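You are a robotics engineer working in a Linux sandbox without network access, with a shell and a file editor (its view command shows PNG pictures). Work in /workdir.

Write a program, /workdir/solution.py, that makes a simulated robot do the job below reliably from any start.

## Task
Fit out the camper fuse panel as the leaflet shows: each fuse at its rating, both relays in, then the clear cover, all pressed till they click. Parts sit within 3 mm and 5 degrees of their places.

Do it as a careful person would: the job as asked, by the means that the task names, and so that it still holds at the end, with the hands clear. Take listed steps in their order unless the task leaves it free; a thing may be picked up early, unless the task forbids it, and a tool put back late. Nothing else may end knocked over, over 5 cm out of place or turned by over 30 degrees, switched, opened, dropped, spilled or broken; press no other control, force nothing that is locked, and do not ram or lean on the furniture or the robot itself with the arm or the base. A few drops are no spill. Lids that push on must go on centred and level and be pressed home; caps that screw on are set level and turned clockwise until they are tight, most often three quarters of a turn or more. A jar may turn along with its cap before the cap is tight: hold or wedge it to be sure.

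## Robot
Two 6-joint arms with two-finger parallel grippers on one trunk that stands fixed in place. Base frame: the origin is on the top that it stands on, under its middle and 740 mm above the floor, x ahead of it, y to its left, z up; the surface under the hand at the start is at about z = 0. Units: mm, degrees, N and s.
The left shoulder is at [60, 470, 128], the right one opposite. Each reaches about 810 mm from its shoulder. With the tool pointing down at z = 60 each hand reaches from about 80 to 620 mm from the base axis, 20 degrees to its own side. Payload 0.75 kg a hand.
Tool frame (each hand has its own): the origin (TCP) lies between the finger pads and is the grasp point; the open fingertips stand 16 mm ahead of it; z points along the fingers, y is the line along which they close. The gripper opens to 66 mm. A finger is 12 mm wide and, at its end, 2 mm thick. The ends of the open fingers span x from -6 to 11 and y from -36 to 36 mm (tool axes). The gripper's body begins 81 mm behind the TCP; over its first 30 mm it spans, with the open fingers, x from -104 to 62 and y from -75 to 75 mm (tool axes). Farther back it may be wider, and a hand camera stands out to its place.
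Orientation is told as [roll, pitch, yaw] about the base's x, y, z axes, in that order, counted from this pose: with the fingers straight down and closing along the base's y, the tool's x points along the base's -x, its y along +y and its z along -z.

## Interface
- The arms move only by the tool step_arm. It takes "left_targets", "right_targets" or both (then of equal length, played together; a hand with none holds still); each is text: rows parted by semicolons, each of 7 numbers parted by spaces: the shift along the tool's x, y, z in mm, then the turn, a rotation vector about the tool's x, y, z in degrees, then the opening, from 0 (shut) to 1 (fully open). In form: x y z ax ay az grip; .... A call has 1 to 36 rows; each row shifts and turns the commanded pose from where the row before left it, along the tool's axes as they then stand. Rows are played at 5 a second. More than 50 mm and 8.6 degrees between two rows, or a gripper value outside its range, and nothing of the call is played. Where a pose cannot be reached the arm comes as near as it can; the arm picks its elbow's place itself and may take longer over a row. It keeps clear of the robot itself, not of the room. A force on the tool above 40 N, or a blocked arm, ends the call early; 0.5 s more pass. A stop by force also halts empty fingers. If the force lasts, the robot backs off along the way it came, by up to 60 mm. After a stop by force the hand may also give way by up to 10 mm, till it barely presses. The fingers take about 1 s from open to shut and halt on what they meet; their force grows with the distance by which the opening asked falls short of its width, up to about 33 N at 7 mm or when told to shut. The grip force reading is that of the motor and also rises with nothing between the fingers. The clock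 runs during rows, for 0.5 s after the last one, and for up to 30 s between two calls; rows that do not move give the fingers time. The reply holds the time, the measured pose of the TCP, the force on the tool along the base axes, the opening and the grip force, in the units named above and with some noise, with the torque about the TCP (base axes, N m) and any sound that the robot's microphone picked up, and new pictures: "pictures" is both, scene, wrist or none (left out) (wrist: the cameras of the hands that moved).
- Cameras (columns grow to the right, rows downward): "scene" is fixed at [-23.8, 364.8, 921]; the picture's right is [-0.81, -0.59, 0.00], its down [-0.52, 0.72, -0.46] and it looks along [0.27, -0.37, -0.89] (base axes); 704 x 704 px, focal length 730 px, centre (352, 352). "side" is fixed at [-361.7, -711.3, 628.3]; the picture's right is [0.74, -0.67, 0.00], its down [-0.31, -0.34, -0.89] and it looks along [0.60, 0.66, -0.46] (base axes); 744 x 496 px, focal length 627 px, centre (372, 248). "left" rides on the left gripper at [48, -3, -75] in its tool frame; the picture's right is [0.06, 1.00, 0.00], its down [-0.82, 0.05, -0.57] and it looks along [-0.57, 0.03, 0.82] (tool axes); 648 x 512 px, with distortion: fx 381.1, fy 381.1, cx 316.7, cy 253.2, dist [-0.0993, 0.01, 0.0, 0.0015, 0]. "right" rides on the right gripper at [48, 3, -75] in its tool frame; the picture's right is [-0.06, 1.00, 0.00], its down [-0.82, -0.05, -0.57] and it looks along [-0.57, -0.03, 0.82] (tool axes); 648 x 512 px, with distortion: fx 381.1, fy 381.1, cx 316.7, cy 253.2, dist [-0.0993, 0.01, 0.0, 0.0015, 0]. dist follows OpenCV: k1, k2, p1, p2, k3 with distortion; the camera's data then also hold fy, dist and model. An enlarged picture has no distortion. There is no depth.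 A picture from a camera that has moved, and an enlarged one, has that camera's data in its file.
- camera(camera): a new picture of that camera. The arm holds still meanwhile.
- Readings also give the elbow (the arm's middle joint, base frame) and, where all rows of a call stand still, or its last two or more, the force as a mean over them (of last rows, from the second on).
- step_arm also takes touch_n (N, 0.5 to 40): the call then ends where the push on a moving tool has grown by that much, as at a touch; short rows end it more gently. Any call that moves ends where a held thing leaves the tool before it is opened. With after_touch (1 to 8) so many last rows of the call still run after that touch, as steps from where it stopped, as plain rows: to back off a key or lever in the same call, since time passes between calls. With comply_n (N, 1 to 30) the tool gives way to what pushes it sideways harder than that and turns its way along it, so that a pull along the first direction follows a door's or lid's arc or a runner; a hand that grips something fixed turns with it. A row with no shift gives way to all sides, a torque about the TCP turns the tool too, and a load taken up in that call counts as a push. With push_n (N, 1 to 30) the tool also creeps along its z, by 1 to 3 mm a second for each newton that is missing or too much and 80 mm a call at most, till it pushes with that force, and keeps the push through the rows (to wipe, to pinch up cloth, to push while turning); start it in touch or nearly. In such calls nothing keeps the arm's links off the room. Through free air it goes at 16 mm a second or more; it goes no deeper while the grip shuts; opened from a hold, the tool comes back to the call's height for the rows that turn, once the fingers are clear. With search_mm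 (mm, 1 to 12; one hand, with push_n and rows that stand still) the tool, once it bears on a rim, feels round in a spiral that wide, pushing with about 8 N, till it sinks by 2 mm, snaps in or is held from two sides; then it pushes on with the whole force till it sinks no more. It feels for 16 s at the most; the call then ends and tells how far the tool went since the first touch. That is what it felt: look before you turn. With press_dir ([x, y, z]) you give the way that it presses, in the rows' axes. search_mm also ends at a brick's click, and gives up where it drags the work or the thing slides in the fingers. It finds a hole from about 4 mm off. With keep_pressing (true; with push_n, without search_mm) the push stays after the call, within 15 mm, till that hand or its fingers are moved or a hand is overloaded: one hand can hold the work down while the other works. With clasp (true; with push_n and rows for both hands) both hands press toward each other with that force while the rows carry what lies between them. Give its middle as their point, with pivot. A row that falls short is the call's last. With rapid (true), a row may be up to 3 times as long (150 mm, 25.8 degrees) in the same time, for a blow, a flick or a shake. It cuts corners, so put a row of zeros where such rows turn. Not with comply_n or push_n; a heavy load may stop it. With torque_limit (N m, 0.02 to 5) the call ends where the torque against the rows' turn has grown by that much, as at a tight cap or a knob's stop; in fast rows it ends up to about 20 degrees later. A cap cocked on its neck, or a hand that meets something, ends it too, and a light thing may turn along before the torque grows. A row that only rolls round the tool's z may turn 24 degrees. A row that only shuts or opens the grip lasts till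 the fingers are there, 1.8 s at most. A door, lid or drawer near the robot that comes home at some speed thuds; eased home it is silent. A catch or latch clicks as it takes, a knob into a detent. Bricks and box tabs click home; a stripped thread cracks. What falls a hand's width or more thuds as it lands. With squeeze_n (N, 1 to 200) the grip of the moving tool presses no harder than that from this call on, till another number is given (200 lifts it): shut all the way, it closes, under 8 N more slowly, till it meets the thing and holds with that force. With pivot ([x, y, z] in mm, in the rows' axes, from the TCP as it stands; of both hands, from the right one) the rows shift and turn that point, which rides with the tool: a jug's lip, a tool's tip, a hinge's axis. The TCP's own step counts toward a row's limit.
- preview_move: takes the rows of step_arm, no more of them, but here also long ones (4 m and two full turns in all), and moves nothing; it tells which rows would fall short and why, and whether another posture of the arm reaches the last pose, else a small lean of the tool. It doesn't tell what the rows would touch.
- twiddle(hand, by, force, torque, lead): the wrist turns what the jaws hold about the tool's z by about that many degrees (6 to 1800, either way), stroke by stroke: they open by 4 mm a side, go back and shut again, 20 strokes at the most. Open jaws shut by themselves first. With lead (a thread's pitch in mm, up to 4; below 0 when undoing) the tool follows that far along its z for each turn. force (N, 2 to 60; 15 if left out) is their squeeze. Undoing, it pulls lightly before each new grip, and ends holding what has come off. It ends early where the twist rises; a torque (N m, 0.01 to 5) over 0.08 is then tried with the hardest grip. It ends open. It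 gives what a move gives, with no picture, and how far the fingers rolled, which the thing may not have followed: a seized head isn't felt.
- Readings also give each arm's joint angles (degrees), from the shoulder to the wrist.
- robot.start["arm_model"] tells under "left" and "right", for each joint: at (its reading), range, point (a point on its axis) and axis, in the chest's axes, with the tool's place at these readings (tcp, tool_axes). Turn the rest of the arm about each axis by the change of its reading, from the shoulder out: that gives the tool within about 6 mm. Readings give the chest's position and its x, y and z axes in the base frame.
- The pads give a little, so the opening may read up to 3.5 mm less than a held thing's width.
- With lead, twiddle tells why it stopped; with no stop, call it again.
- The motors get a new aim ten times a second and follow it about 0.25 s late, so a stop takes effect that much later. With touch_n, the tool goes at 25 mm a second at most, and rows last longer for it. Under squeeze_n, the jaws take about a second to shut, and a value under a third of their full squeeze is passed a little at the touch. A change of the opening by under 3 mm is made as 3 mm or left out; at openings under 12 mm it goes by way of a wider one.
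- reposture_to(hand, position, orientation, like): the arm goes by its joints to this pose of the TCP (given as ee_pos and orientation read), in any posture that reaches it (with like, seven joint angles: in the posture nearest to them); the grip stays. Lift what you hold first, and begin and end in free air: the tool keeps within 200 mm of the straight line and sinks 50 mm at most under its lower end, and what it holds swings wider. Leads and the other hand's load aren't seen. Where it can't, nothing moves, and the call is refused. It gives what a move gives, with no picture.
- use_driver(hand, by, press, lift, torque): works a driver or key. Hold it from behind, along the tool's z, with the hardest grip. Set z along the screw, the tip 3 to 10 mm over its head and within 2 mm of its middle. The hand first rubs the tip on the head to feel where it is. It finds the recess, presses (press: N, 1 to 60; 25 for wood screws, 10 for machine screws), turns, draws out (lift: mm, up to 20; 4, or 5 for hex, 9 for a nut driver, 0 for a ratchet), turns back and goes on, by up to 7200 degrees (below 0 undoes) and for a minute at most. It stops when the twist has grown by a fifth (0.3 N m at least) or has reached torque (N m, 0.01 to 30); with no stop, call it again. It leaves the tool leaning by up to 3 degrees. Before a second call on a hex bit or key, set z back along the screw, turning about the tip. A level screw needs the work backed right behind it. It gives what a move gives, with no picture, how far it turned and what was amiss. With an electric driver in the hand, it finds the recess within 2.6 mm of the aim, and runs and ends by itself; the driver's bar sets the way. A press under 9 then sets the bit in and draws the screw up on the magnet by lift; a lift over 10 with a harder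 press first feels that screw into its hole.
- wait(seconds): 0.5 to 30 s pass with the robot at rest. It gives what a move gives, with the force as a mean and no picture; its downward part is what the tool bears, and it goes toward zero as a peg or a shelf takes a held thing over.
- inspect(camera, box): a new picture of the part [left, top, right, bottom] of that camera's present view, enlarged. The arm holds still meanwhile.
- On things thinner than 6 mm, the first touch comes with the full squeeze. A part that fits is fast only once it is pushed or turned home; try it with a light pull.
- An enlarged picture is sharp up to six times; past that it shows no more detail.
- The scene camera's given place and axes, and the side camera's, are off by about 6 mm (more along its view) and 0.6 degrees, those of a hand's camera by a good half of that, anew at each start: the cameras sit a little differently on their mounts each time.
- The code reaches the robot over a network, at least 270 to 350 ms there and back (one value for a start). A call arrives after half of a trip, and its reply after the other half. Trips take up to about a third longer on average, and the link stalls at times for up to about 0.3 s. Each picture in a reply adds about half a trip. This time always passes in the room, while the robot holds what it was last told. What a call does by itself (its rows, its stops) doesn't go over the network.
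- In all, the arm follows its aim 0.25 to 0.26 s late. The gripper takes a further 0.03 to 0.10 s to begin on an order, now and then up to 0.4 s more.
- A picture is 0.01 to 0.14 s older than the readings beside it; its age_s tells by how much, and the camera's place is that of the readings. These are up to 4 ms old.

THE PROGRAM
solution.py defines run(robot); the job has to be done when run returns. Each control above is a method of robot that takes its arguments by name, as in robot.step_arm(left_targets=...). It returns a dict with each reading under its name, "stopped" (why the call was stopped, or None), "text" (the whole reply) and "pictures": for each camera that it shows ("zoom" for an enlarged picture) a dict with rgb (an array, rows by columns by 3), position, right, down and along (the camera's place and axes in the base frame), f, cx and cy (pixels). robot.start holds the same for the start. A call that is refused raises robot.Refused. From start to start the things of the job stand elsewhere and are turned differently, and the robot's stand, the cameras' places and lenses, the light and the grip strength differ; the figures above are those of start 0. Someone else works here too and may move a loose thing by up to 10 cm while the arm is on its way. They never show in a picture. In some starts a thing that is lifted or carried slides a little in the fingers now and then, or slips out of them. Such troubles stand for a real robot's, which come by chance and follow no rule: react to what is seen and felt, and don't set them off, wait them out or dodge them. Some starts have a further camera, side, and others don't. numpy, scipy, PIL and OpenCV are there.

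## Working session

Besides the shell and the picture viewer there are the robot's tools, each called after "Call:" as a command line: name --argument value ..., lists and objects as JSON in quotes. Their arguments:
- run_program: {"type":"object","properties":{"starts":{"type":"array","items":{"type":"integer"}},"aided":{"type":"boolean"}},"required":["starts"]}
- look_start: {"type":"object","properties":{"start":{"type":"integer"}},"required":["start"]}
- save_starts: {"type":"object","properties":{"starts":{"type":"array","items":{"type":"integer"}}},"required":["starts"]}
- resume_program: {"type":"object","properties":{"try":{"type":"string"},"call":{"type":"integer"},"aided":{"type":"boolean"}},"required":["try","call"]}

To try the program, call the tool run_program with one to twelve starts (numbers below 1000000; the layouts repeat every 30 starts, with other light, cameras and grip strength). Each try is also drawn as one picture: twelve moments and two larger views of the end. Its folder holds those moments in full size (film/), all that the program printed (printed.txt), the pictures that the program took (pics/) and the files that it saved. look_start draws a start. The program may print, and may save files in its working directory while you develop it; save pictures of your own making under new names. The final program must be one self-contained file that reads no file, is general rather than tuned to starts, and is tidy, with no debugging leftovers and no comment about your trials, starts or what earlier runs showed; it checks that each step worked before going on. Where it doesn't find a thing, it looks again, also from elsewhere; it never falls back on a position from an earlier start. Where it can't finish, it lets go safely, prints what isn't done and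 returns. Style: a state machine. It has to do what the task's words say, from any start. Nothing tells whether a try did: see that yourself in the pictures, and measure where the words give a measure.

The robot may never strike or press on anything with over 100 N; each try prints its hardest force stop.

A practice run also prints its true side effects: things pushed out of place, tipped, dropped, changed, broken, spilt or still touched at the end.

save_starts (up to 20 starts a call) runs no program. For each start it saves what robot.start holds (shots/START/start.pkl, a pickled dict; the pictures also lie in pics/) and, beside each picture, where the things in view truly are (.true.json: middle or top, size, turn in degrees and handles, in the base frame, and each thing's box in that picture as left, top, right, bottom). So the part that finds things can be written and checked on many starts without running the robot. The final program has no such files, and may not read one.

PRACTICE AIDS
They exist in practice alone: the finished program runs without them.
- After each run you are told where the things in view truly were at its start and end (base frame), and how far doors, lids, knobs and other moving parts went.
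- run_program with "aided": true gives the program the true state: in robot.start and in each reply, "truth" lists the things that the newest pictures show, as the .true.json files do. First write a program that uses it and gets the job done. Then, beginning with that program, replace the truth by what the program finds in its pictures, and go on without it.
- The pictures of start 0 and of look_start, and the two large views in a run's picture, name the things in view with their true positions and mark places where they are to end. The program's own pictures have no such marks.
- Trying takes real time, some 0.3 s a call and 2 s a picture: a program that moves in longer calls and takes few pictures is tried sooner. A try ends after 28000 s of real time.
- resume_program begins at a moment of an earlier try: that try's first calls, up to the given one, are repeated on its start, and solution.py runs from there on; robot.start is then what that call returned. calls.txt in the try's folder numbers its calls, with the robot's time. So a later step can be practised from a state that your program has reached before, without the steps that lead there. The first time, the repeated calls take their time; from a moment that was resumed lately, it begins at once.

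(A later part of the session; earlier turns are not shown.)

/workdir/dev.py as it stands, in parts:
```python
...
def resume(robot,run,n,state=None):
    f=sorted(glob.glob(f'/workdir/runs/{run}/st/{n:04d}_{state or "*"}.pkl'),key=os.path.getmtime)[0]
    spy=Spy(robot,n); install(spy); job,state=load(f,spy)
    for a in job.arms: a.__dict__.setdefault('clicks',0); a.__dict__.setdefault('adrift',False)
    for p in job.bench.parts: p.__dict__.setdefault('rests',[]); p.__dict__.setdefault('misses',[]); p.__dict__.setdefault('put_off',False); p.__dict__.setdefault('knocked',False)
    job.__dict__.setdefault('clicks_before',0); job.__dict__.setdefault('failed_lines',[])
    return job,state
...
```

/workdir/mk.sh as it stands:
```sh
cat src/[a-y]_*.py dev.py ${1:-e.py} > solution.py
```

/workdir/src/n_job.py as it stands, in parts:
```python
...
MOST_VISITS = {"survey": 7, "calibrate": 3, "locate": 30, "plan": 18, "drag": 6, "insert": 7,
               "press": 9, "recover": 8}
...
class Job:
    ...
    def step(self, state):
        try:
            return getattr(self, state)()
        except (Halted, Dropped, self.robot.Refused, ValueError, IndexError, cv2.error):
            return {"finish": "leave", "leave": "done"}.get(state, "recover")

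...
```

```bash
cd /workdir; python sm.py 056 | cut -c1-700; cat > e2.py <<'E'
def run(robot):
    job,state=resume(robot,'055_start108',207,'locate')
    while state not in('done','next_part'):
        job.visits[state]+=1
        if job.visits[state]>MOST_VISITS.get(state,20): break
        state=job.step(state)
E
sh mk.sh e2.py
```

```text
== 056_start108
60 A fuse t=0: PUT531 slip(3d,9mm) SET534 LOC548 q.66 SUR550 short LOC570 q.59 DRA572 LOC586 short q.69 DRA589 LOC603 q.82 l0>0/4.1S PIC605 SET618 LOC629 q.80 l45>-45/2.5 PIC631 INS646 seek(-0.6,0.7,z5.7) PRE660 snap h-0.0/F25 short
first relay t=1578: LOC678 q.74 r45>-45/4.0S PIC680 slip(14d,6mm) slip(14d,7mm) SET694 LOC705 q.79 r0>0/0.0 PIC707 INS722 t/o seek(-0.3,-0.3,z2.3) short PRE739 snap h0.1/F26
second relay t=1753: LOC756 q.67 r0>0/4.0S PIC758 SET769 LOC780 q.79 r45>-45/2.5 PIC782 INS794 t/o seek(-0.1,-0.7,z4.2) short PRE811 snap h-0.4/F25
cover t=1908: LOC827 q.94 r0>0/0.0 PIC829 q.80 INS842 snap seek(0.0,-4.6,z-3.3) PRE854 short h-0.3/F22
 t=2002: FIN867 LEA867
```

```bash
cd /workdir && cat src/[a-y]_*.py > solution.py && cp -r src src_bak9 && cp solution.py final_v2.py && python -c "import solution" && md5sum solution.py && awk 'length>106' solution.py | wc -l; grep -n "print(" solution.py
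```

```text
afd8ec316927819ddfc614da2c38ed83  solution.py
0
1980:                print("Not done:", part.name)
```

Call:
run_program --starts '[112,113,114,115,116,117,118,119,120,121,122,138]' --aided false

```text
start 112: the program ran to its end; ended at 1162 s after 576 calls; force stops 1, the hardest at 40 N; side effects: none; picture: runs/057_start112/film.png
truly, at the start (base frame, mm): blue blade fuse middle [331.0, 178.0, 24.0], turned -114.0 degrees; yellow blade fuse middle [315.0, 141.0, 24.0], turned -114.0 degrees; orange blade fuse middle [283.0, 68.0, 24.0], turned -114.0 degrees; green blade fuse middle [267.0, 31.0, 24.0], turned -114.0 degrees; red blade fuse middle [251.0, -6.0, 24.0], turned -114.0 degrees; cube relay middle [119.0, -68.0, 14.0], turned -74.0 degrees; cube relay middle [275.0, -157.0, 27.0], turned -90.0 degrees; clear fuse cover middle [419.0, -310.0, 20.0], turned -37.0 degrees; purple blade fuse middle [299.0, 104.0, 24.0], turned -114.0 degrees; relay holder middle [275.0, -125.0, 10.0], turned -90.0 degrees; fuse holder middle [291.0, 86.0, 10.0], turned -114.0 degrees; leaflet middle [584.0, 48.0, 133.0], turned -99.0 degrees
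truly, at the end (base frame, mm): blue blade fuse middle [400.0, -40.0, 35.0], turned 90.0 degrees; yellow blade fuse middle [400.0, -9.0, 35.0], turned 90.0 degrees; orange blade fuse middle [400.0, -71.0, 35.0], turned -90.0 degrees; green blade fuse middle [400.0, 53.0, 35.0], turned -90.0 degrees; red blade fuse middle [400.0, 22.0, 35.0], turned 90.0 degrees; cube relay middle [400.0, -150.0, 37.0], turned -90.0 degrees; cube relay middle [400.0, -110.0, 37.0], turned -90.0 degrees; clear fuse cover middle [400.0, -50.0, 42.0], turned -90.0 degrees; safety goggles middle [670.0, -550.0, 37.0], turned -76.0 degrees; purple blade fuse middle [300.0, 105.0, 24.0], turned -113.0 degrees; relay holder middle [275.0, -125.0, 10.0], turned -90.0 degrees

start 113: the program ran to its end; ended at 928 s after 451 calls; force stops 0; side effects: none; picture: runs/057_start113/film.png
truly, at the start (base frame, mm): blue blade fuse middle [321.0, 139.0, 24.0], turned -118.0 degrees; yellow blade fuse middle [302.0, 103.0, 24.0], turned -118.0 degrees; orange blade fuse middle [264.0, 33.0, 24.0], turned -118.0 degrees; green blade fuse middle [246.0, -2.0, 24.0], turned -118.0 degrees; red blade fuse middle [227.0, -38.0, 24.0], turned -118.0 degrees; cube relay middle [242.0, -120.0, 14.0], turned -75.0 degrees; cube relay middle [133.0, -221.0, 14.0], turned 149.0 degrees; clear fuse cover middle [364.0, -367.0, 20.0], turned -176.0 degrees; purple blade fuse middle [283.0, 68.0, 24.0], turned -118.0 degrees; fuse holder middle [274.0, 50.0, 10.0], turned -118.0 degrees; relay holder middle [275.0, -225.0, 10.0], turned -90.0 degrees; leaflet middle [621.0, -233.0, 133.0], turned -90.0 degrees
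truly, at the end (base frame, mm): blue blade fuse middle [400.0, -140.0, 34.0], turned -90.0 degrees; yellow blade fuse middle [400.0, -109.0, 34.0], turned -90.0 degrees; orange blade fuse middle [400.0, -171.0, 35.0], turned -90.0 degrees; green blade fuse middle [400.0, -47.0, 34.0], turned -90.0 degrees; red blade fuse middle [400.0, -78.0, 34.0], turned -90.0 degrees; cube relay middle [400.0, -210.0, 37.0], turned -90.0 degrees; cube relay middle [399.0, -250.0, 38.0], turned -90.0 degrees; clear fuse cover middle [400.0, -150.0, 42.0], turned 90.0 degrees; relay holder middle [275.0, -225.0, 10.0], turned -90.0 degrees; leaflet middle [621.0, -233.0, 133.0], turned -90.0 degrees

start 114: the program ran to its end; ended at 1483 s after 699 calls; force stops 4, the hardest at 40 N; side effects: none; picture: runs/057_start114/film.png
truly, at the start (base frame, mm): blue blade fuse middle [360.0, 212.0, 24.0], turned -106.0 degrees; yellow blade fuse middle [349.0, 174.0, 24.0], turned -106.0 degrees; orange blade fuse middle [326.0, 97.0, 24.0], turned -106.0 degrees; green blade fuse middle [315.0, 59.0, 24.0], turned -106.0 degrees; red blade fuse middle [304.0, 20.0, 24.0], turned -106.0 degrees; cube relay middle [286.0, -74.0, 14.0], turned -80.0 degrees; cube relay middle [328.0, -224.0, 14.0], turned 87.0 degrees; clear fuse cover middle [433.0, -383.0, 20.0], turned -110.0 degrees; purple blade fuse middle [337.0, 135.0, 24.0], turned -106.0 degrees; fuse holder middle [332.0, 116.0, 10.0], turned -106.0 degrees; relay holder middle [276.0, -233.0, 10.0], turned -79.0 degrees; leaflet middle [669.0, -21.0, 133.0], turned -89.0 degrees
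truly, at the end (base frame, mm): blue blade fuse middle [400.0, -90.0, 34.0], turned 90.0 degrees; yellow blade fuse middle [400.0, -59.0, 35.0], turned -90.0 degrees; orange blade fuse middle [400.0, -121.0, 35.0], turned -90.0 degrees; green blade fuse middle [400.0, 3.0, 35.0], turned -90.0 degrees; red blade fuse middle [400.0, -28.0, 34.0], turned -90.0 degrees; cube relay middle [400.0, -160.0, 37.0], turned -90.0 degrees; cube relay middle [400.0, -200.0, 37.0], turned -90.0 degrees; clear fuse cover middle [400.0, -100.0, 42.0], turned 90.0 degrees; relay holder middle [276.0, -233.0, 10.0], turned -79.0 degrees; purple blade fuse middle [333.0, 136.0, 24.0], turned -105.0 degrees; safety goggles middle [670.0, -600.0, 37.0], turned -76.0 degrees

start 115: the program ran to its end; ended at 955 s after 472 calls; force stops 0; side effects: none; picture: runs/057_start115/film.png
truly, at the start (base frame, mm): blue blade fuse middle [245.0, 235.0, 24.0], turned -97.0 degrees; yellow blade fuse middle [240.0, 195.0, 24.0], turned -97.0 degrees; orange blade fuse middle [231.0, 116.0, 24.0], turned -97.0 degrees; green blade fuse middle [226.0, 76.0, 24.0], turned -97.0 degrees; red blade fuse middle [221.0, 36.0, 24.0], turned -97.0 degrees; cube relay middle [174.0, -54.0, 14.0], turned -26.0 degrees; cube relay middle [222.0, -228.0, 14.0], turned 178.0 degrees; clear fuse cover middle [373.0, -380.0, 20.0], turned -103.0 degrees; purple blade fuse middle [235.0, 156.0, 24.0], turned -97.0 degrees; fuse holder middle [233.0, 136.0, 10.0], turned -97.0 degrees; relay holder middle [275.0, -125.0, 10.0], turned -90.0 degrees; leaflet middle [553.0, 61.0, 133.0], turned -90.0 degrees
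truly, at the end (base frame, mm): blue blade fuse middle [400.0, -40.0, 34.0], turned 90.0 degrees; yellow blade fuse middle [400.0, -9.0, 35.0], turned -90.0 degrees; orange blade fuse middle [400.0, -71.0, 35.0], turned -90.0 degrees; green blade fuse middle [400.0, 53.0, 34.0], turned -90.0 degrees; red blade fuse middle [400.0, 22.0, 34.0], turned -90.0 degrees; cube relay middle [400.0, -110.0, 37.0], turned -90.0 degrees; cube relay middle [400.0, -150.0, 37.0], turned -90.0 degrees; clear fuse cover middle [400.0, -50.0, 42.0], turned 90.0 degrees; purple blade fuse middle [235.0, 153.0, 24.0], turned -96.0 degrees; safety goggles middle [670.0, -550.0, 37.0], turned -76.0 degrees; relay holder middle [275.0, -125.0, 10.0], turned -90.0 degrees; fuse holder middle [233.0, 133.0, 10.0], turned -96.0 degrees

start 116: the program ran to its end; ended at 1328 s after 577 calls; force stops 0; side effects: none; picture: runs/057_start116/film.png
truly, at the start (base frame, mm): blue blade fuse middle [137.0, 186.0, 24.0], turned -85.0 degrees; yellow blade fuse middle [141.0, 146.0, 24.0], turned -85.0 degrees; orange blade fuse middle [148.0, 66.0, 24.0], turned -85.0 degrees; green blade fuse middle [152.0, 26.0, 24.0], turned -85.0 degrees; red blade fuse middle [155.0, -13.0, 24.0], turned -85.0 degrees; cube relay middle [315.0, 42.0, 14.0], turned 173.0 degrees; cube relay middle [334.0, -126.0, 14.0], turned -151.0 degrees; clear fuse cover middle [319.0, -326.0, 20.0], turned -66.0 degrees; relay holder middle [275.0, -75.0, 10.0], turned -90.0 degrees; purple blade fuse middle [144.0, 106.0, 24.0], turned -85.0 degrees; fuse holder middle [146.0, 86.0, 10.0], turned -85.0 degrees; leaflet middle [635.0, 141.0, 133.0], turned -98.0 degrees
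truly, at the end (base frame, mm): blue blade fuse middle [400.0, 10.0, 34.0], turned 90.0 degrees; yellow blade fuse middle [400.0, 41.0, 34.0], turned 90.0 degrees; orange blade fuse middle [400.0, -21.0, 34.0], turned -90.0 degrees; green blade fuse middle [400.0, 103.0, 34.0], turned 90.0 degrees; red blade fuse middle [400.0, 72.0, 34.0], turned 90.0 degrees; cube relay middle [400.0, -100.0, 37.0], turned -90.0 degrees; cube relay middle [400.0, -60.0, 37.0], turned -90.0 degrees; clear fuse cover middle [400.0, 0.0, 42.0], turned 90.0 degrees; safety goggles middle [670.0, -500.0, 37.0], turned -76.0 degrees

start 117: the program ran to its end; ended at 1044 s after 504 calls; force stops 2, the hardest at 46 N; side effects: none; picture: runs/057_start117/film.png
truly, at the start (base frame, mm): blue blade fuse middle [149.0, 174.0, 24.0], turned -87.0 degrees; yellow blade fuse middle [151.0, 134.0, 24.0], turned -87.0 degrees; orange blade fuse middle [155.0, 54.0, 24.0], turned -87.0 degrees; green blade fuse middle [157.0, 14.0, 24.0], turned -87.0 degrees; red blade fuse middle [158.0, -26.0, 24.0], turned -87.0 degrees; cube relay middle [284.0, 53.0, 14.0], turned 78.0 degrees; cube relay middle [332.0, -128.0, 14.0], turned -121.0 degrees; clear fuse cover middle [408.0, -285.0, 20.0], turned 141.0 degrees; relay holder middle [275.0, -75.0, 10.0], turned -90.0 degrees; purple blade fuse middle [153.0, 94.0, 24.0], turned -87.0 degrees; fuse holder middle [154.0, 74.0, 10.0], turned -87.0 degrees; leaflet middle [618.0, 47.0, 133.0], turned -86.0 degrees
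truly, at the end (base frame, mm): blue blade fuse middle [400.0, 10.0, 35.0], turned 90.0 degrees; yellow blade fuse middle [400.0, 41.0, 34.0], turned -90.0 degrees; orange blade fuse middle [400.0, -21.0, 35.0], turned -90.0 degrees; green blade fuse middle [400.0, 103.0, 34.0], turned 90.0 degrees; red blade fuse middle [400.0, 72.0, 34.0], turned 90.0 degrees; cube relay middle [400.0, -60.0, 37.0], turned -90.0 degrees; cube relay middle [400.0, -100.0, 37.0], turned -90.0 degrees; clear fuse cover middle [400.0, 0.0, 42.0], turned -90.0 degrees; safety goggles middle [670.0, -500.0, 37.0], turned -76.0 degrees

start 118: the program ran to its end; ended at 1152 s after 535 calls; force stops 0; side effects: none; picture: runs/057_start118/film.png
truly, at the start (base frame, mm): blue blade fuse middle [232.0, 151.0, 24.0], turned -104.0 degrees; yellow blade fuse middle [223.0, 112.0, 24.0], turned -104.0 degrees; orange blade fuse middle [203.0, 34.0, 24.0], turned -104.0 degrees; green blade fuse middle [194.0, -4.0, 24.0], turned -104.0 degrees; red blade fuse middle [184.0, -43.0, 24.0], turned -104.0 degrees; cube relay middle [319.0, -39.0, 14.0], turned 175.0 degrees; cube relay middle [189.0, -119.0, 14.0], turned -96.0 degrees; clear fuse cover middle [328.0, -338.0, 20.0], turned 9.0 degrees; relay holder middle [275.0, -175.0, 10.0], turned -90.0 degrees; purple blade fuse middle [213.0, 73.0, 24.0], turned -104.0 degrees; fuse holder middle [208.0, 54.0, 10.0], turned -104.0 degrees; leaflet middle [585.0, 14.0, 133.0], turned -99.0 degrees
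truly, at the end (base frame, mm): blue blade fuse middle [400.0, -90.0, 34.0], turned -90.0 degrees; yellow blade fuse middle [400.0, -59.0, 34.0], turned -90.0 degrees; orange blade fuse middle [400.0, -121.0, 35.0], turned -90.0 degrees; green blade fuse middle [400.0, 3.0, 35.0], turned -90.0 degrees; red blade fuse middle [400.0, -28.0, 35.0], turned 90.0 degrees; cube relay middle [400.0, -160.0, 37.0], turned -90.0 degrees; cube relay middle [400.0, -200.0, 37.0], turned -90.0 degrees; clear fuse cover middle [400.0, -100.0, 42.0], turned -90.0 degrees; relay holder middle [275.0, -175.0, 10.0], turned -90.0 degrees

start 119: the program ran to its end; ended at 901 s after 438 calls; force stops 0; side effects: none; picture: runs/057_start119/film.png
truly, at the start (base frame, mm): blue blade fuse middle [305.0, 219.0, 24.0], turned -98.0 degrees; yellow blade fuse middle [299.0, 180.0, 24.0], turned -98.0 degrees; orange blade fuse middle [287.0, 101.0, 24.0], turned -98.0 degrees; green blade fuse middle [282.0, 61.0, 24.0], turned -98.0 degrees; red blade fuse middle [276.0, 21.0, 24.0], turned -98.0 degrees; cube relay middle [173.0, -19.0, 14.0], turned -163.0 degrees; cube relay middle [420.0, -240.0, 14.0], turned 116.0 degrees; clear fuse cover middle [486.0, -368.0, 20.0], turned -160.0 degrees; relay holder middle [275.0, -125.0, 10.0], turned -90.0 degrees; purple blade fuse middle [293.0, 140.0, 24.0], turned -98.0 degrees; fuse holder middle [290.0, 120.0, 10.0], turned -98.0 degrees; leaflet middle [633.0, 51.0, 133.0], turned -91.0 degrees
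truly, at the end (base frame, mm): blue blade fuse middle [400.0, -40.0, 34.0], turned 90.0 degrees; yellow blade fuse middle [400.0, -9.0, 34.0], turned -90.0 degrees; orange blade fuse middle [400.0, -71.0, 35.0], turned -90.0 degrees; green blade fuse middle [400.0, 53.0, 35.0], turned -90.0 degrees; red blade fuse middle [400.0, 22.0, 34.0], turned -90.0 degrees; cube relay middle [399.0, -110.0, 38.0], turned -90.0 degrees; cube relay middle [400.0, -150.0, 37.0], turned -91.0 degrees; clear fuse cover middle [400.0, -50.0, 42.0], turned 90.0 degrees; purple blade fuse middle [294.0, 139.0, 24.0], turned -99.0 degrees; safety goggles middle [670.0, -550.0, 37.0], turned -76.0 degrees; relay holder middle [275.0, -125.0, 10.0], turned -90.0 degrees; fuse holder middle [291.0, 120.0, 10.0], turned -99.0 degrees

start 120: the program ran to its end; ended at 970 s after 461 calls; force stops 0; side effects: none; picture: runs/057_start120/film.png
truly, at the start (base frame, mm): blue blade fuse middle [124.0, 139.0, 24.0], turned -84.0 degrees; yellow blade fuse middle [128.0, 100.0, 24.0], turned -84.0 degrees; orange blade fuse middle [137.0, 20.0, 24.0], turned -84.0 degrees; green blade fuse middle [141.0, -20.0, 24.0], turned -84.0 degrees; red blade fuse middle [145.0, -59.0, 24.0], turned -84.0 degrees; cube relay middle [232.0, 21.0, 14.0], turned -109.0 degrees; cube relay middle [277.0, -153.0, 14.0], turned 125.0 degrees; clear fuse cover middle [339.0, -370.0, 20.0], turned -139.0 degrees; relay holder middle [225.0, -125.0, 10.0], turned -90.0 degrees; purple blade fuse middle [132.0, 60.0, 24.0], turned -84.0 degrees; fuse holder middle [134.0, 40.0, 10.0], turned -84.0 degrees; leaflet middle [569.0, 12.0, 133.0], turned -104.0 degrees
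truly, at the end (base frame, mm): blue blade fuse middle [350.0, -40.0, 35.0], turned 90.0 degrees; yellow blade fuse middle [350.0, -9.0, 34.0], turned 90.0 degrees; orange blade fuse middle [350.0, -71.0, 34.0], turned 90.0 degrees; green blade fuse middle [350.0, 53.0, 35.0], turned 90.0 degrees; red blade fuse middle [350.0, 22.0, 34.0], turned 90.0 degrees; cube relay middle [350.0, -150.0, 37.0], turned -90.0 degrees; cube relay middle [350.0, -110.0, 37.0], turned -90.0 degrees; clear fuse cover middle [350.0, -50.0, 42.0], turned 90.0 degrees; safety goggles middle [620.0, -550.0, 37.0], turned -76.0 degrees; padlock middle [640.0, 470.0, 8.0], turned -50.0 degrees; relay holder middle [225.0, -125.0, 10.0], turned -90.0 degrees

start 121: the program ran to its end; ended at 1048 s after 515 calls; force stops 0; side effects: none; picture: runs/057_start121/film.png
truly, at the start (base frame, mm): blue blade fuse middle [290.0, 159.0, 24.0], turned -97.0 degrees; yellow blade fuse middle [285.0, 119.0, 24.0], turned -97.0 degrees; orange blade fuse middle [275.0, 40.0, 24.0], turned -97.0 degrees; green blade fuse middle [269.0, 0.0, 24.0], turned -97.0 degrees; red blade fuse middle [264.0, -40.0, 24.0], turned -97.0 degrees; cube relay middle [158.0, -43.0, 14.0], turned -34.0 degrees; cube relay middle [168.0, -107.0, 14.0], turned 30.0 degrees; clear fuse cover middle [407.0, -389.0, 20.0], turned -126.0 degrees; purple blade fuse middle [280.0, 79.0, 24.0], turned -97.0 degrees; fuse holder middle [277.0, 60.0, 10.0], turned -97.0 degrees; relay holder middle [275.0, -175.0, 10.0], turned -90.0 degrees; leaflet middle [567.0, 83.0, 133.0], turned -87.0 degrees
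truly, at the end (base frame, mm): blue blade fuse middle [400.0, -90.0, 35.0], turned -90.0 degrees; yellow blade fuse middle [400.0, -59.0, 35.0], turned -90.0 degrees; orange blade fuse middle [400.0, -121.0, 34.0], turned -90.0 degrees; green blade fuse middle [400.0, 3.0, 34.0], turned -90.0 degrees; red blade fuse middle [400.0, -28.0, 34.0], turned -90.0 degrees; cube relay middle [400.0, -200.0, 37.0], turned -90.0 degrees; cube relay middle [400.0, -160.0, 37.0], turned -90.0 degrees; clear fuse cover middle [400.0, -100.0, 42.0], turned 90.0 degrees; relay holder middle [275.0, -175.0, 10.0], turned -90.0 degrees; safety goggles middle [670.0, -600.0, 37.0], turned -76.0 degrees

start 122: the program ran to its end; ended at 915 s after 442 calls; force stops 0; side effects: none; picture: runs/057_start122/film.png
truly, at the start (base frame, mm): blue blade fuse middle [242.0, 257.0, 24.0], turned -109.0 degrees; yellow blade fuse middle [229.0, 219.0, 24.0], turned -109.0 degrees; orange blade fuse middle [203.0, 143.0, 24.0], turned -109.0 degrees; green blade fuse middle [189.0, 106.0, 24.0], turned -109.0 degrees; red blade fuse middle [176.0, 68.0, 24.0], turned -109.0 degrees; cube relay middle [98.0, -79.0, 14.0], turned 173.0 degrees; cube relay middle [178.0, -279.0, 14.0], turned 57.0 degrees; clear fuse cover middle [364.0, -304.0, 20.0], turned 11.0 degrees; relay holder middle [225.0, -125.0, 10.0], turned -90.0 degrees; purple blade fuse middle [216.0, 181.0, 24.0], turned -109.0 degrees; fuse holder middle [209.0, 162.0, 10.0], turned -109.0 degrees; leaflet middle [589.0, -21.0, 133.0], turned -87.0 degrees
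truly, at the end (base frame, mm): blue blade fuse middle [350.0, -40.0, 34.0], turned -90.0 degrees; yellow blade fuse middle [350.0, -9.0, 35.0], turned -90.0 degrees; orange blade fuse middle [350.0, -71.0, 35.0], turned 90.0 degrees; green blade fuse middle [350.0, 53.0, 34.0], turned -90.0 degrees; red blade fuse middle [350.0, 22.0, 34.0], turned -90.0 degrees; cube relay middle [350.0, -110.0, 37.0], turned -90.0 degrees; cube relay middle [349.0, -150.0, 38.0], turned -90.0 degrees; clear fuse cover middle [350.0, -50.0, 42.0], turned -90.0 degrees; safety goggles middle [620.0, -550.0, 37.0], turned -76.0 degrees; purple blade fuse middle [217.0, 180.0, 24.0], turned -110.0 degrees; fuse holder middle [211.0, 161.0, 10.0], turned -110.0 degrees; padlock middle [640.0, 470.0, 8.0], turned -50.0 degrees

start 138: the program ran to its end; ended at 1685 s after 736 calls; force stops 0; side effects: none; picture: runs/057_start138/film.png
truly, at the start (base frame, mm): blue blade fuse middle [264.0, 228.0, 24.0], turned -84.0 degrees; yellow blade fuse middle [268.0, 189.0, 24.0], turned -84.0 degrees; orange blade fuse middle [277.0, 109.0, 24.0], turned -84.0 degrees; green blade fuse middle [282.0, 69.0, 24.0], turned -84.0 degrees; red blade fuse middle [286.0, 30.0, 24.0], turned -84.0 degrees; cube relay middle [197.0, -77.0, 14.0], turned 137.0 degrees; cube relay middle [301.0, -70.0, 14.0], turned -82.0 degrees; clear fuse cover middle [284.0, -422.0, 20.0], turned -93.0 degrees; relay holder middle [275.0, -175.0, 10.0], turned -90.0 degrees; purple blade fuse middle [273.0, 149.0, 24.0], turned -84.0 degrees; fuse holder middle [275.0, 129.0, 10.0], turned -84.0 degrees; leaflet middle [632.0, 60.0, 133.0], turned -77.0 degrees; padlock middle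 [690.0, 420.0, 8.0], turned -50.0 degrees
truly, at the end (base frame, mm): blue blade fuse middle [400.0, -90.0, 35.0], turned 90.0 degrees; yellow blade fuse middle [400.0, -59.0, 34.0], turned 90.0 degrees; orange blade fuse middle [400.0, -121.0, 35.0], turned 90.0 degrees; green blade fuse middle [400.0, 3.0, 34.0], turned -90.0 degrees; red blade fuse middle [400.0, -28.0, 35.0], turned -90.0 degrees; cube relay middle [400.0, -160.0, 37.0], turned -90.0 degrees; cube relay middle [400.0, -200.0, 37.0], turned -89.0 degrees; clear fuse cover middle [400.0, -100.0, 42.0], turned 90.0 degrees; relay holder middle [275.0, -175.0, 10.0], turned -90.0 degrees; purple blade fuse middle [271.0, 149.0, 24.0], turned -83.0 degrees; fuse holder middle [274.0, 129.0, 10.0], turned -83.0 degrees; safety goggles middle [670.0, -600.0, 37.0], turned -76.0 degrees
```

```bash
cd /workdir && md5sum solution.py && ls runs | grep '^057' && ls runs/057_start114 && wc -l solution.py && grep -n "open(\|print(" solution.py | head -30
```

```text
afd8ec316927819ddfc614da2c38ed83  solution.py
057_start112
057_start113
057_start114
057_start115
057_start116
057_start117
057_start118
057_start119
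057_start120
057_start121
057_start122
057_start138
calls.txt
film
film.png
pics
printed.txt
solution.py
2402 solution.py
1980:                print("Not done:", part.name)
```

View /workdir/runs/057_start114/film.png

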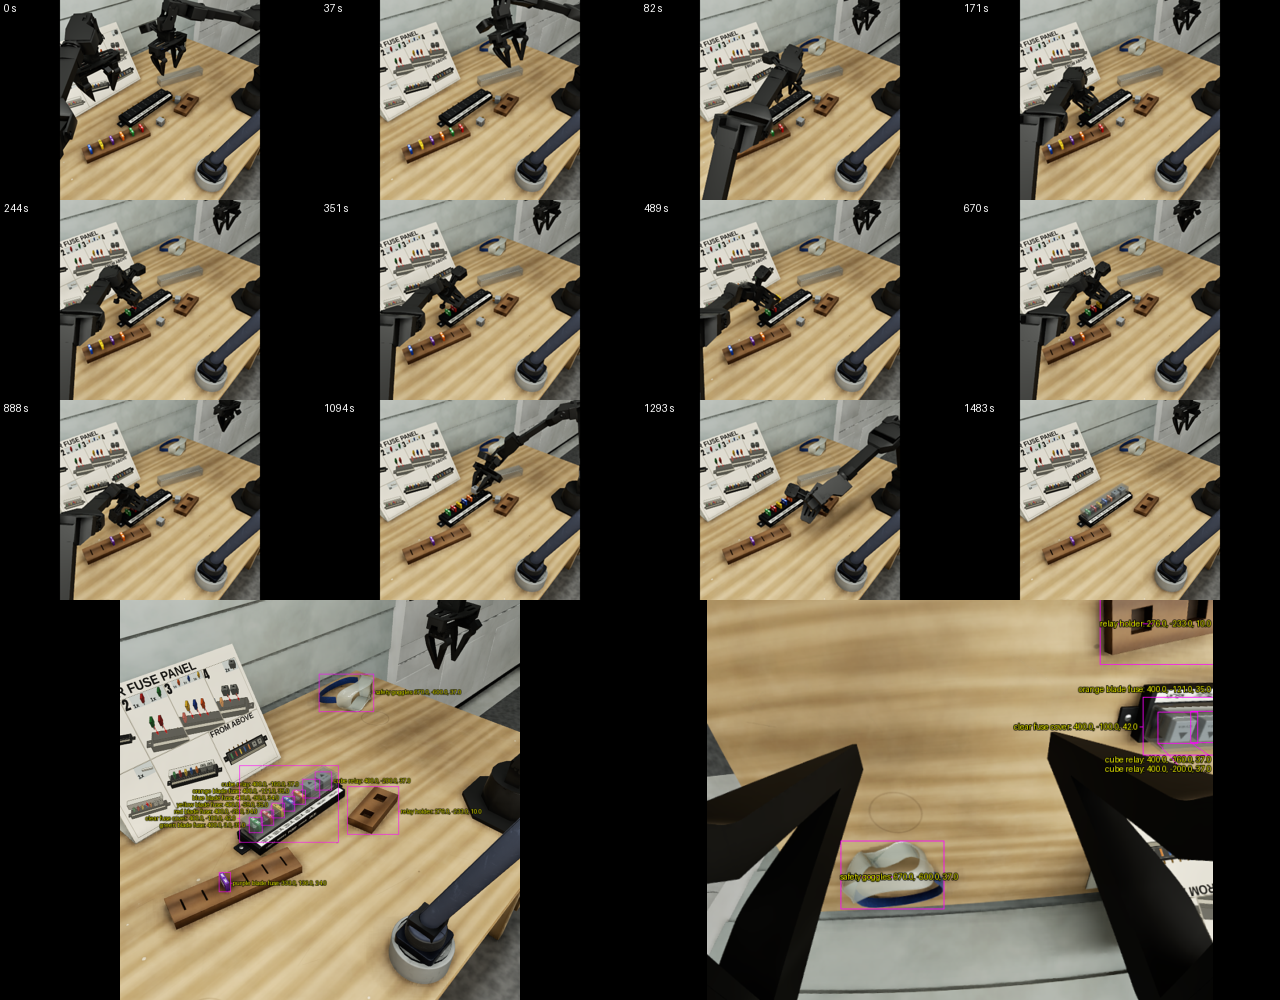

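```bash
cd /workdir/runs && head -c 1500 057_start114/calls.txt; echo; echo ----; for d in 057_*; do echo "$d calls=$(wc -l < $d/calls.txt) printed=$(wc -c < $d/printed.txt) last: $(tail -n1 $d/calls.txt | cut -c1-80)"; done; echo ----; grep -iE "stop|slip|left the|thud|fell|drop|blocked" 057_*/calls.txt | cut -c1-260 | head -40
```

```text
1 1.4 s step_arm
2 2.4 s reposture_to
3 7.3 s step_arm
4 8.7 s step_arm
5 9.8 s reposture_to
6 12.1 s step_arm
7 14.1 s step_arm
8 14.4 s camera
9 17.0 s step_arm
10 17.3 s camera
11 19.9 s step_arm
12 20.4 s camera
13 25.0 s step_arm
14 27.3 s step_arm
15 27.6 s camera
16 30.0 s step_arm
17 30.3 s camera
18 33.0 s step_arm
19 33.3 s camera
20 37.5 s step_arm
21 37.8 s camera
22 40.6 s step_arm
23 40.9 s camera
24 43.5 s step_arm
25 43.8 s camera
26 49.7 s step_arm
27 50.0 s camera
28 55.6 s step_arm
29 55.9 s camera
30 64.3 s step_arm
31 64.7 s camera
32 68.9 s step_arm
33 69.2 s camera
34 75.6 s step_arm
35 81.7 s step_arm
36 82.0 s camera
37 87.9 s step_arm
38 90.0 s step_arm
39 90.3 s camera
40 98.5 s step_arm
41 98.8 s camera
42 103.0 s step_arm
43 103.3 s camera
44 123.8 s step_arm
45 124.1 s inspect
46 133.2 s step_arm
47 136.0 s step_arm
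48 136.3 s inspect
49 138.3 s step_arm
50 140.5 s step_arm
51 141.8 s step_arm
52 144.2 s step_arm
53 144.6 s inspect
54 147.0 s step_arm
55 147.3 s inspect
56 152.8 s step_arm
57 153.1 s inspect
58 153.7 s camera
59 155.4 s step_arm
60 156.8 s step_arm
61 158.0 s step_arm
62 159.3 s step_arm
63 160.5 s step_arm
64 161.8 s step_arm
65 169.2 s step_arm
66 169.5 s inspect
67 171.2 s step_arm
68 172.8 s step_arm
69 175.2 s step_arm
70 176.8 s step_arm
71 178.9 s step_arm
72 180.1 s step_arm
73 181.9 s step_arm
74 183.2 s step_arm
75 184.4 s step_arm
76 185.6 s step_arm
77 186.9 s step_arm
78 188.2 s step_arm
79 189.6 s step_arm
80 191.0 
----
057_start112 calls=576 printed=0 last: 576 1162.0 s step_arm
057_start113 calls=451 printed=0 last: 451 928.0 s step_arm
057_start114 calls=699 printed=0 last: 699 1482.9 s step_arm
057_start115 calls=472 printed=0 last: 472 955.1 s step_arm
057_start116 calls=577 printed=0 last: 577 1327.6 s step_arm
057_start117 calls=504 printed=0 last: 504 1043.4 s step_arm
057_start118 calls=535 printed=0 last: 535 1151.8 s step_arm
057_start119 calls=438 printed=0 last: 438 900.4 s step_arm
057_start120 calls=461 printed=0 last: 461 969.6 s step_arm
057_start121 calls=515 printed=0 last: 515 1047.5 s step_arm
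057_start122 calls=442 printed=0 last: 442 915.0 s step_arm
057_start138 calls=736 printed=0 last: 736 1685.3 s step_arm
----
```

```bash
cd /workdir/runs && for d in 057_start112 057_start114 057_start116 057_start117 057_start138; do echo "== $d"; cat $d/printed.txt | cut -c1-300 | head -20; done
```

```text
== 057_start112
== 057_start114
== 057_start116
== 057_start117
== 057_start138
```

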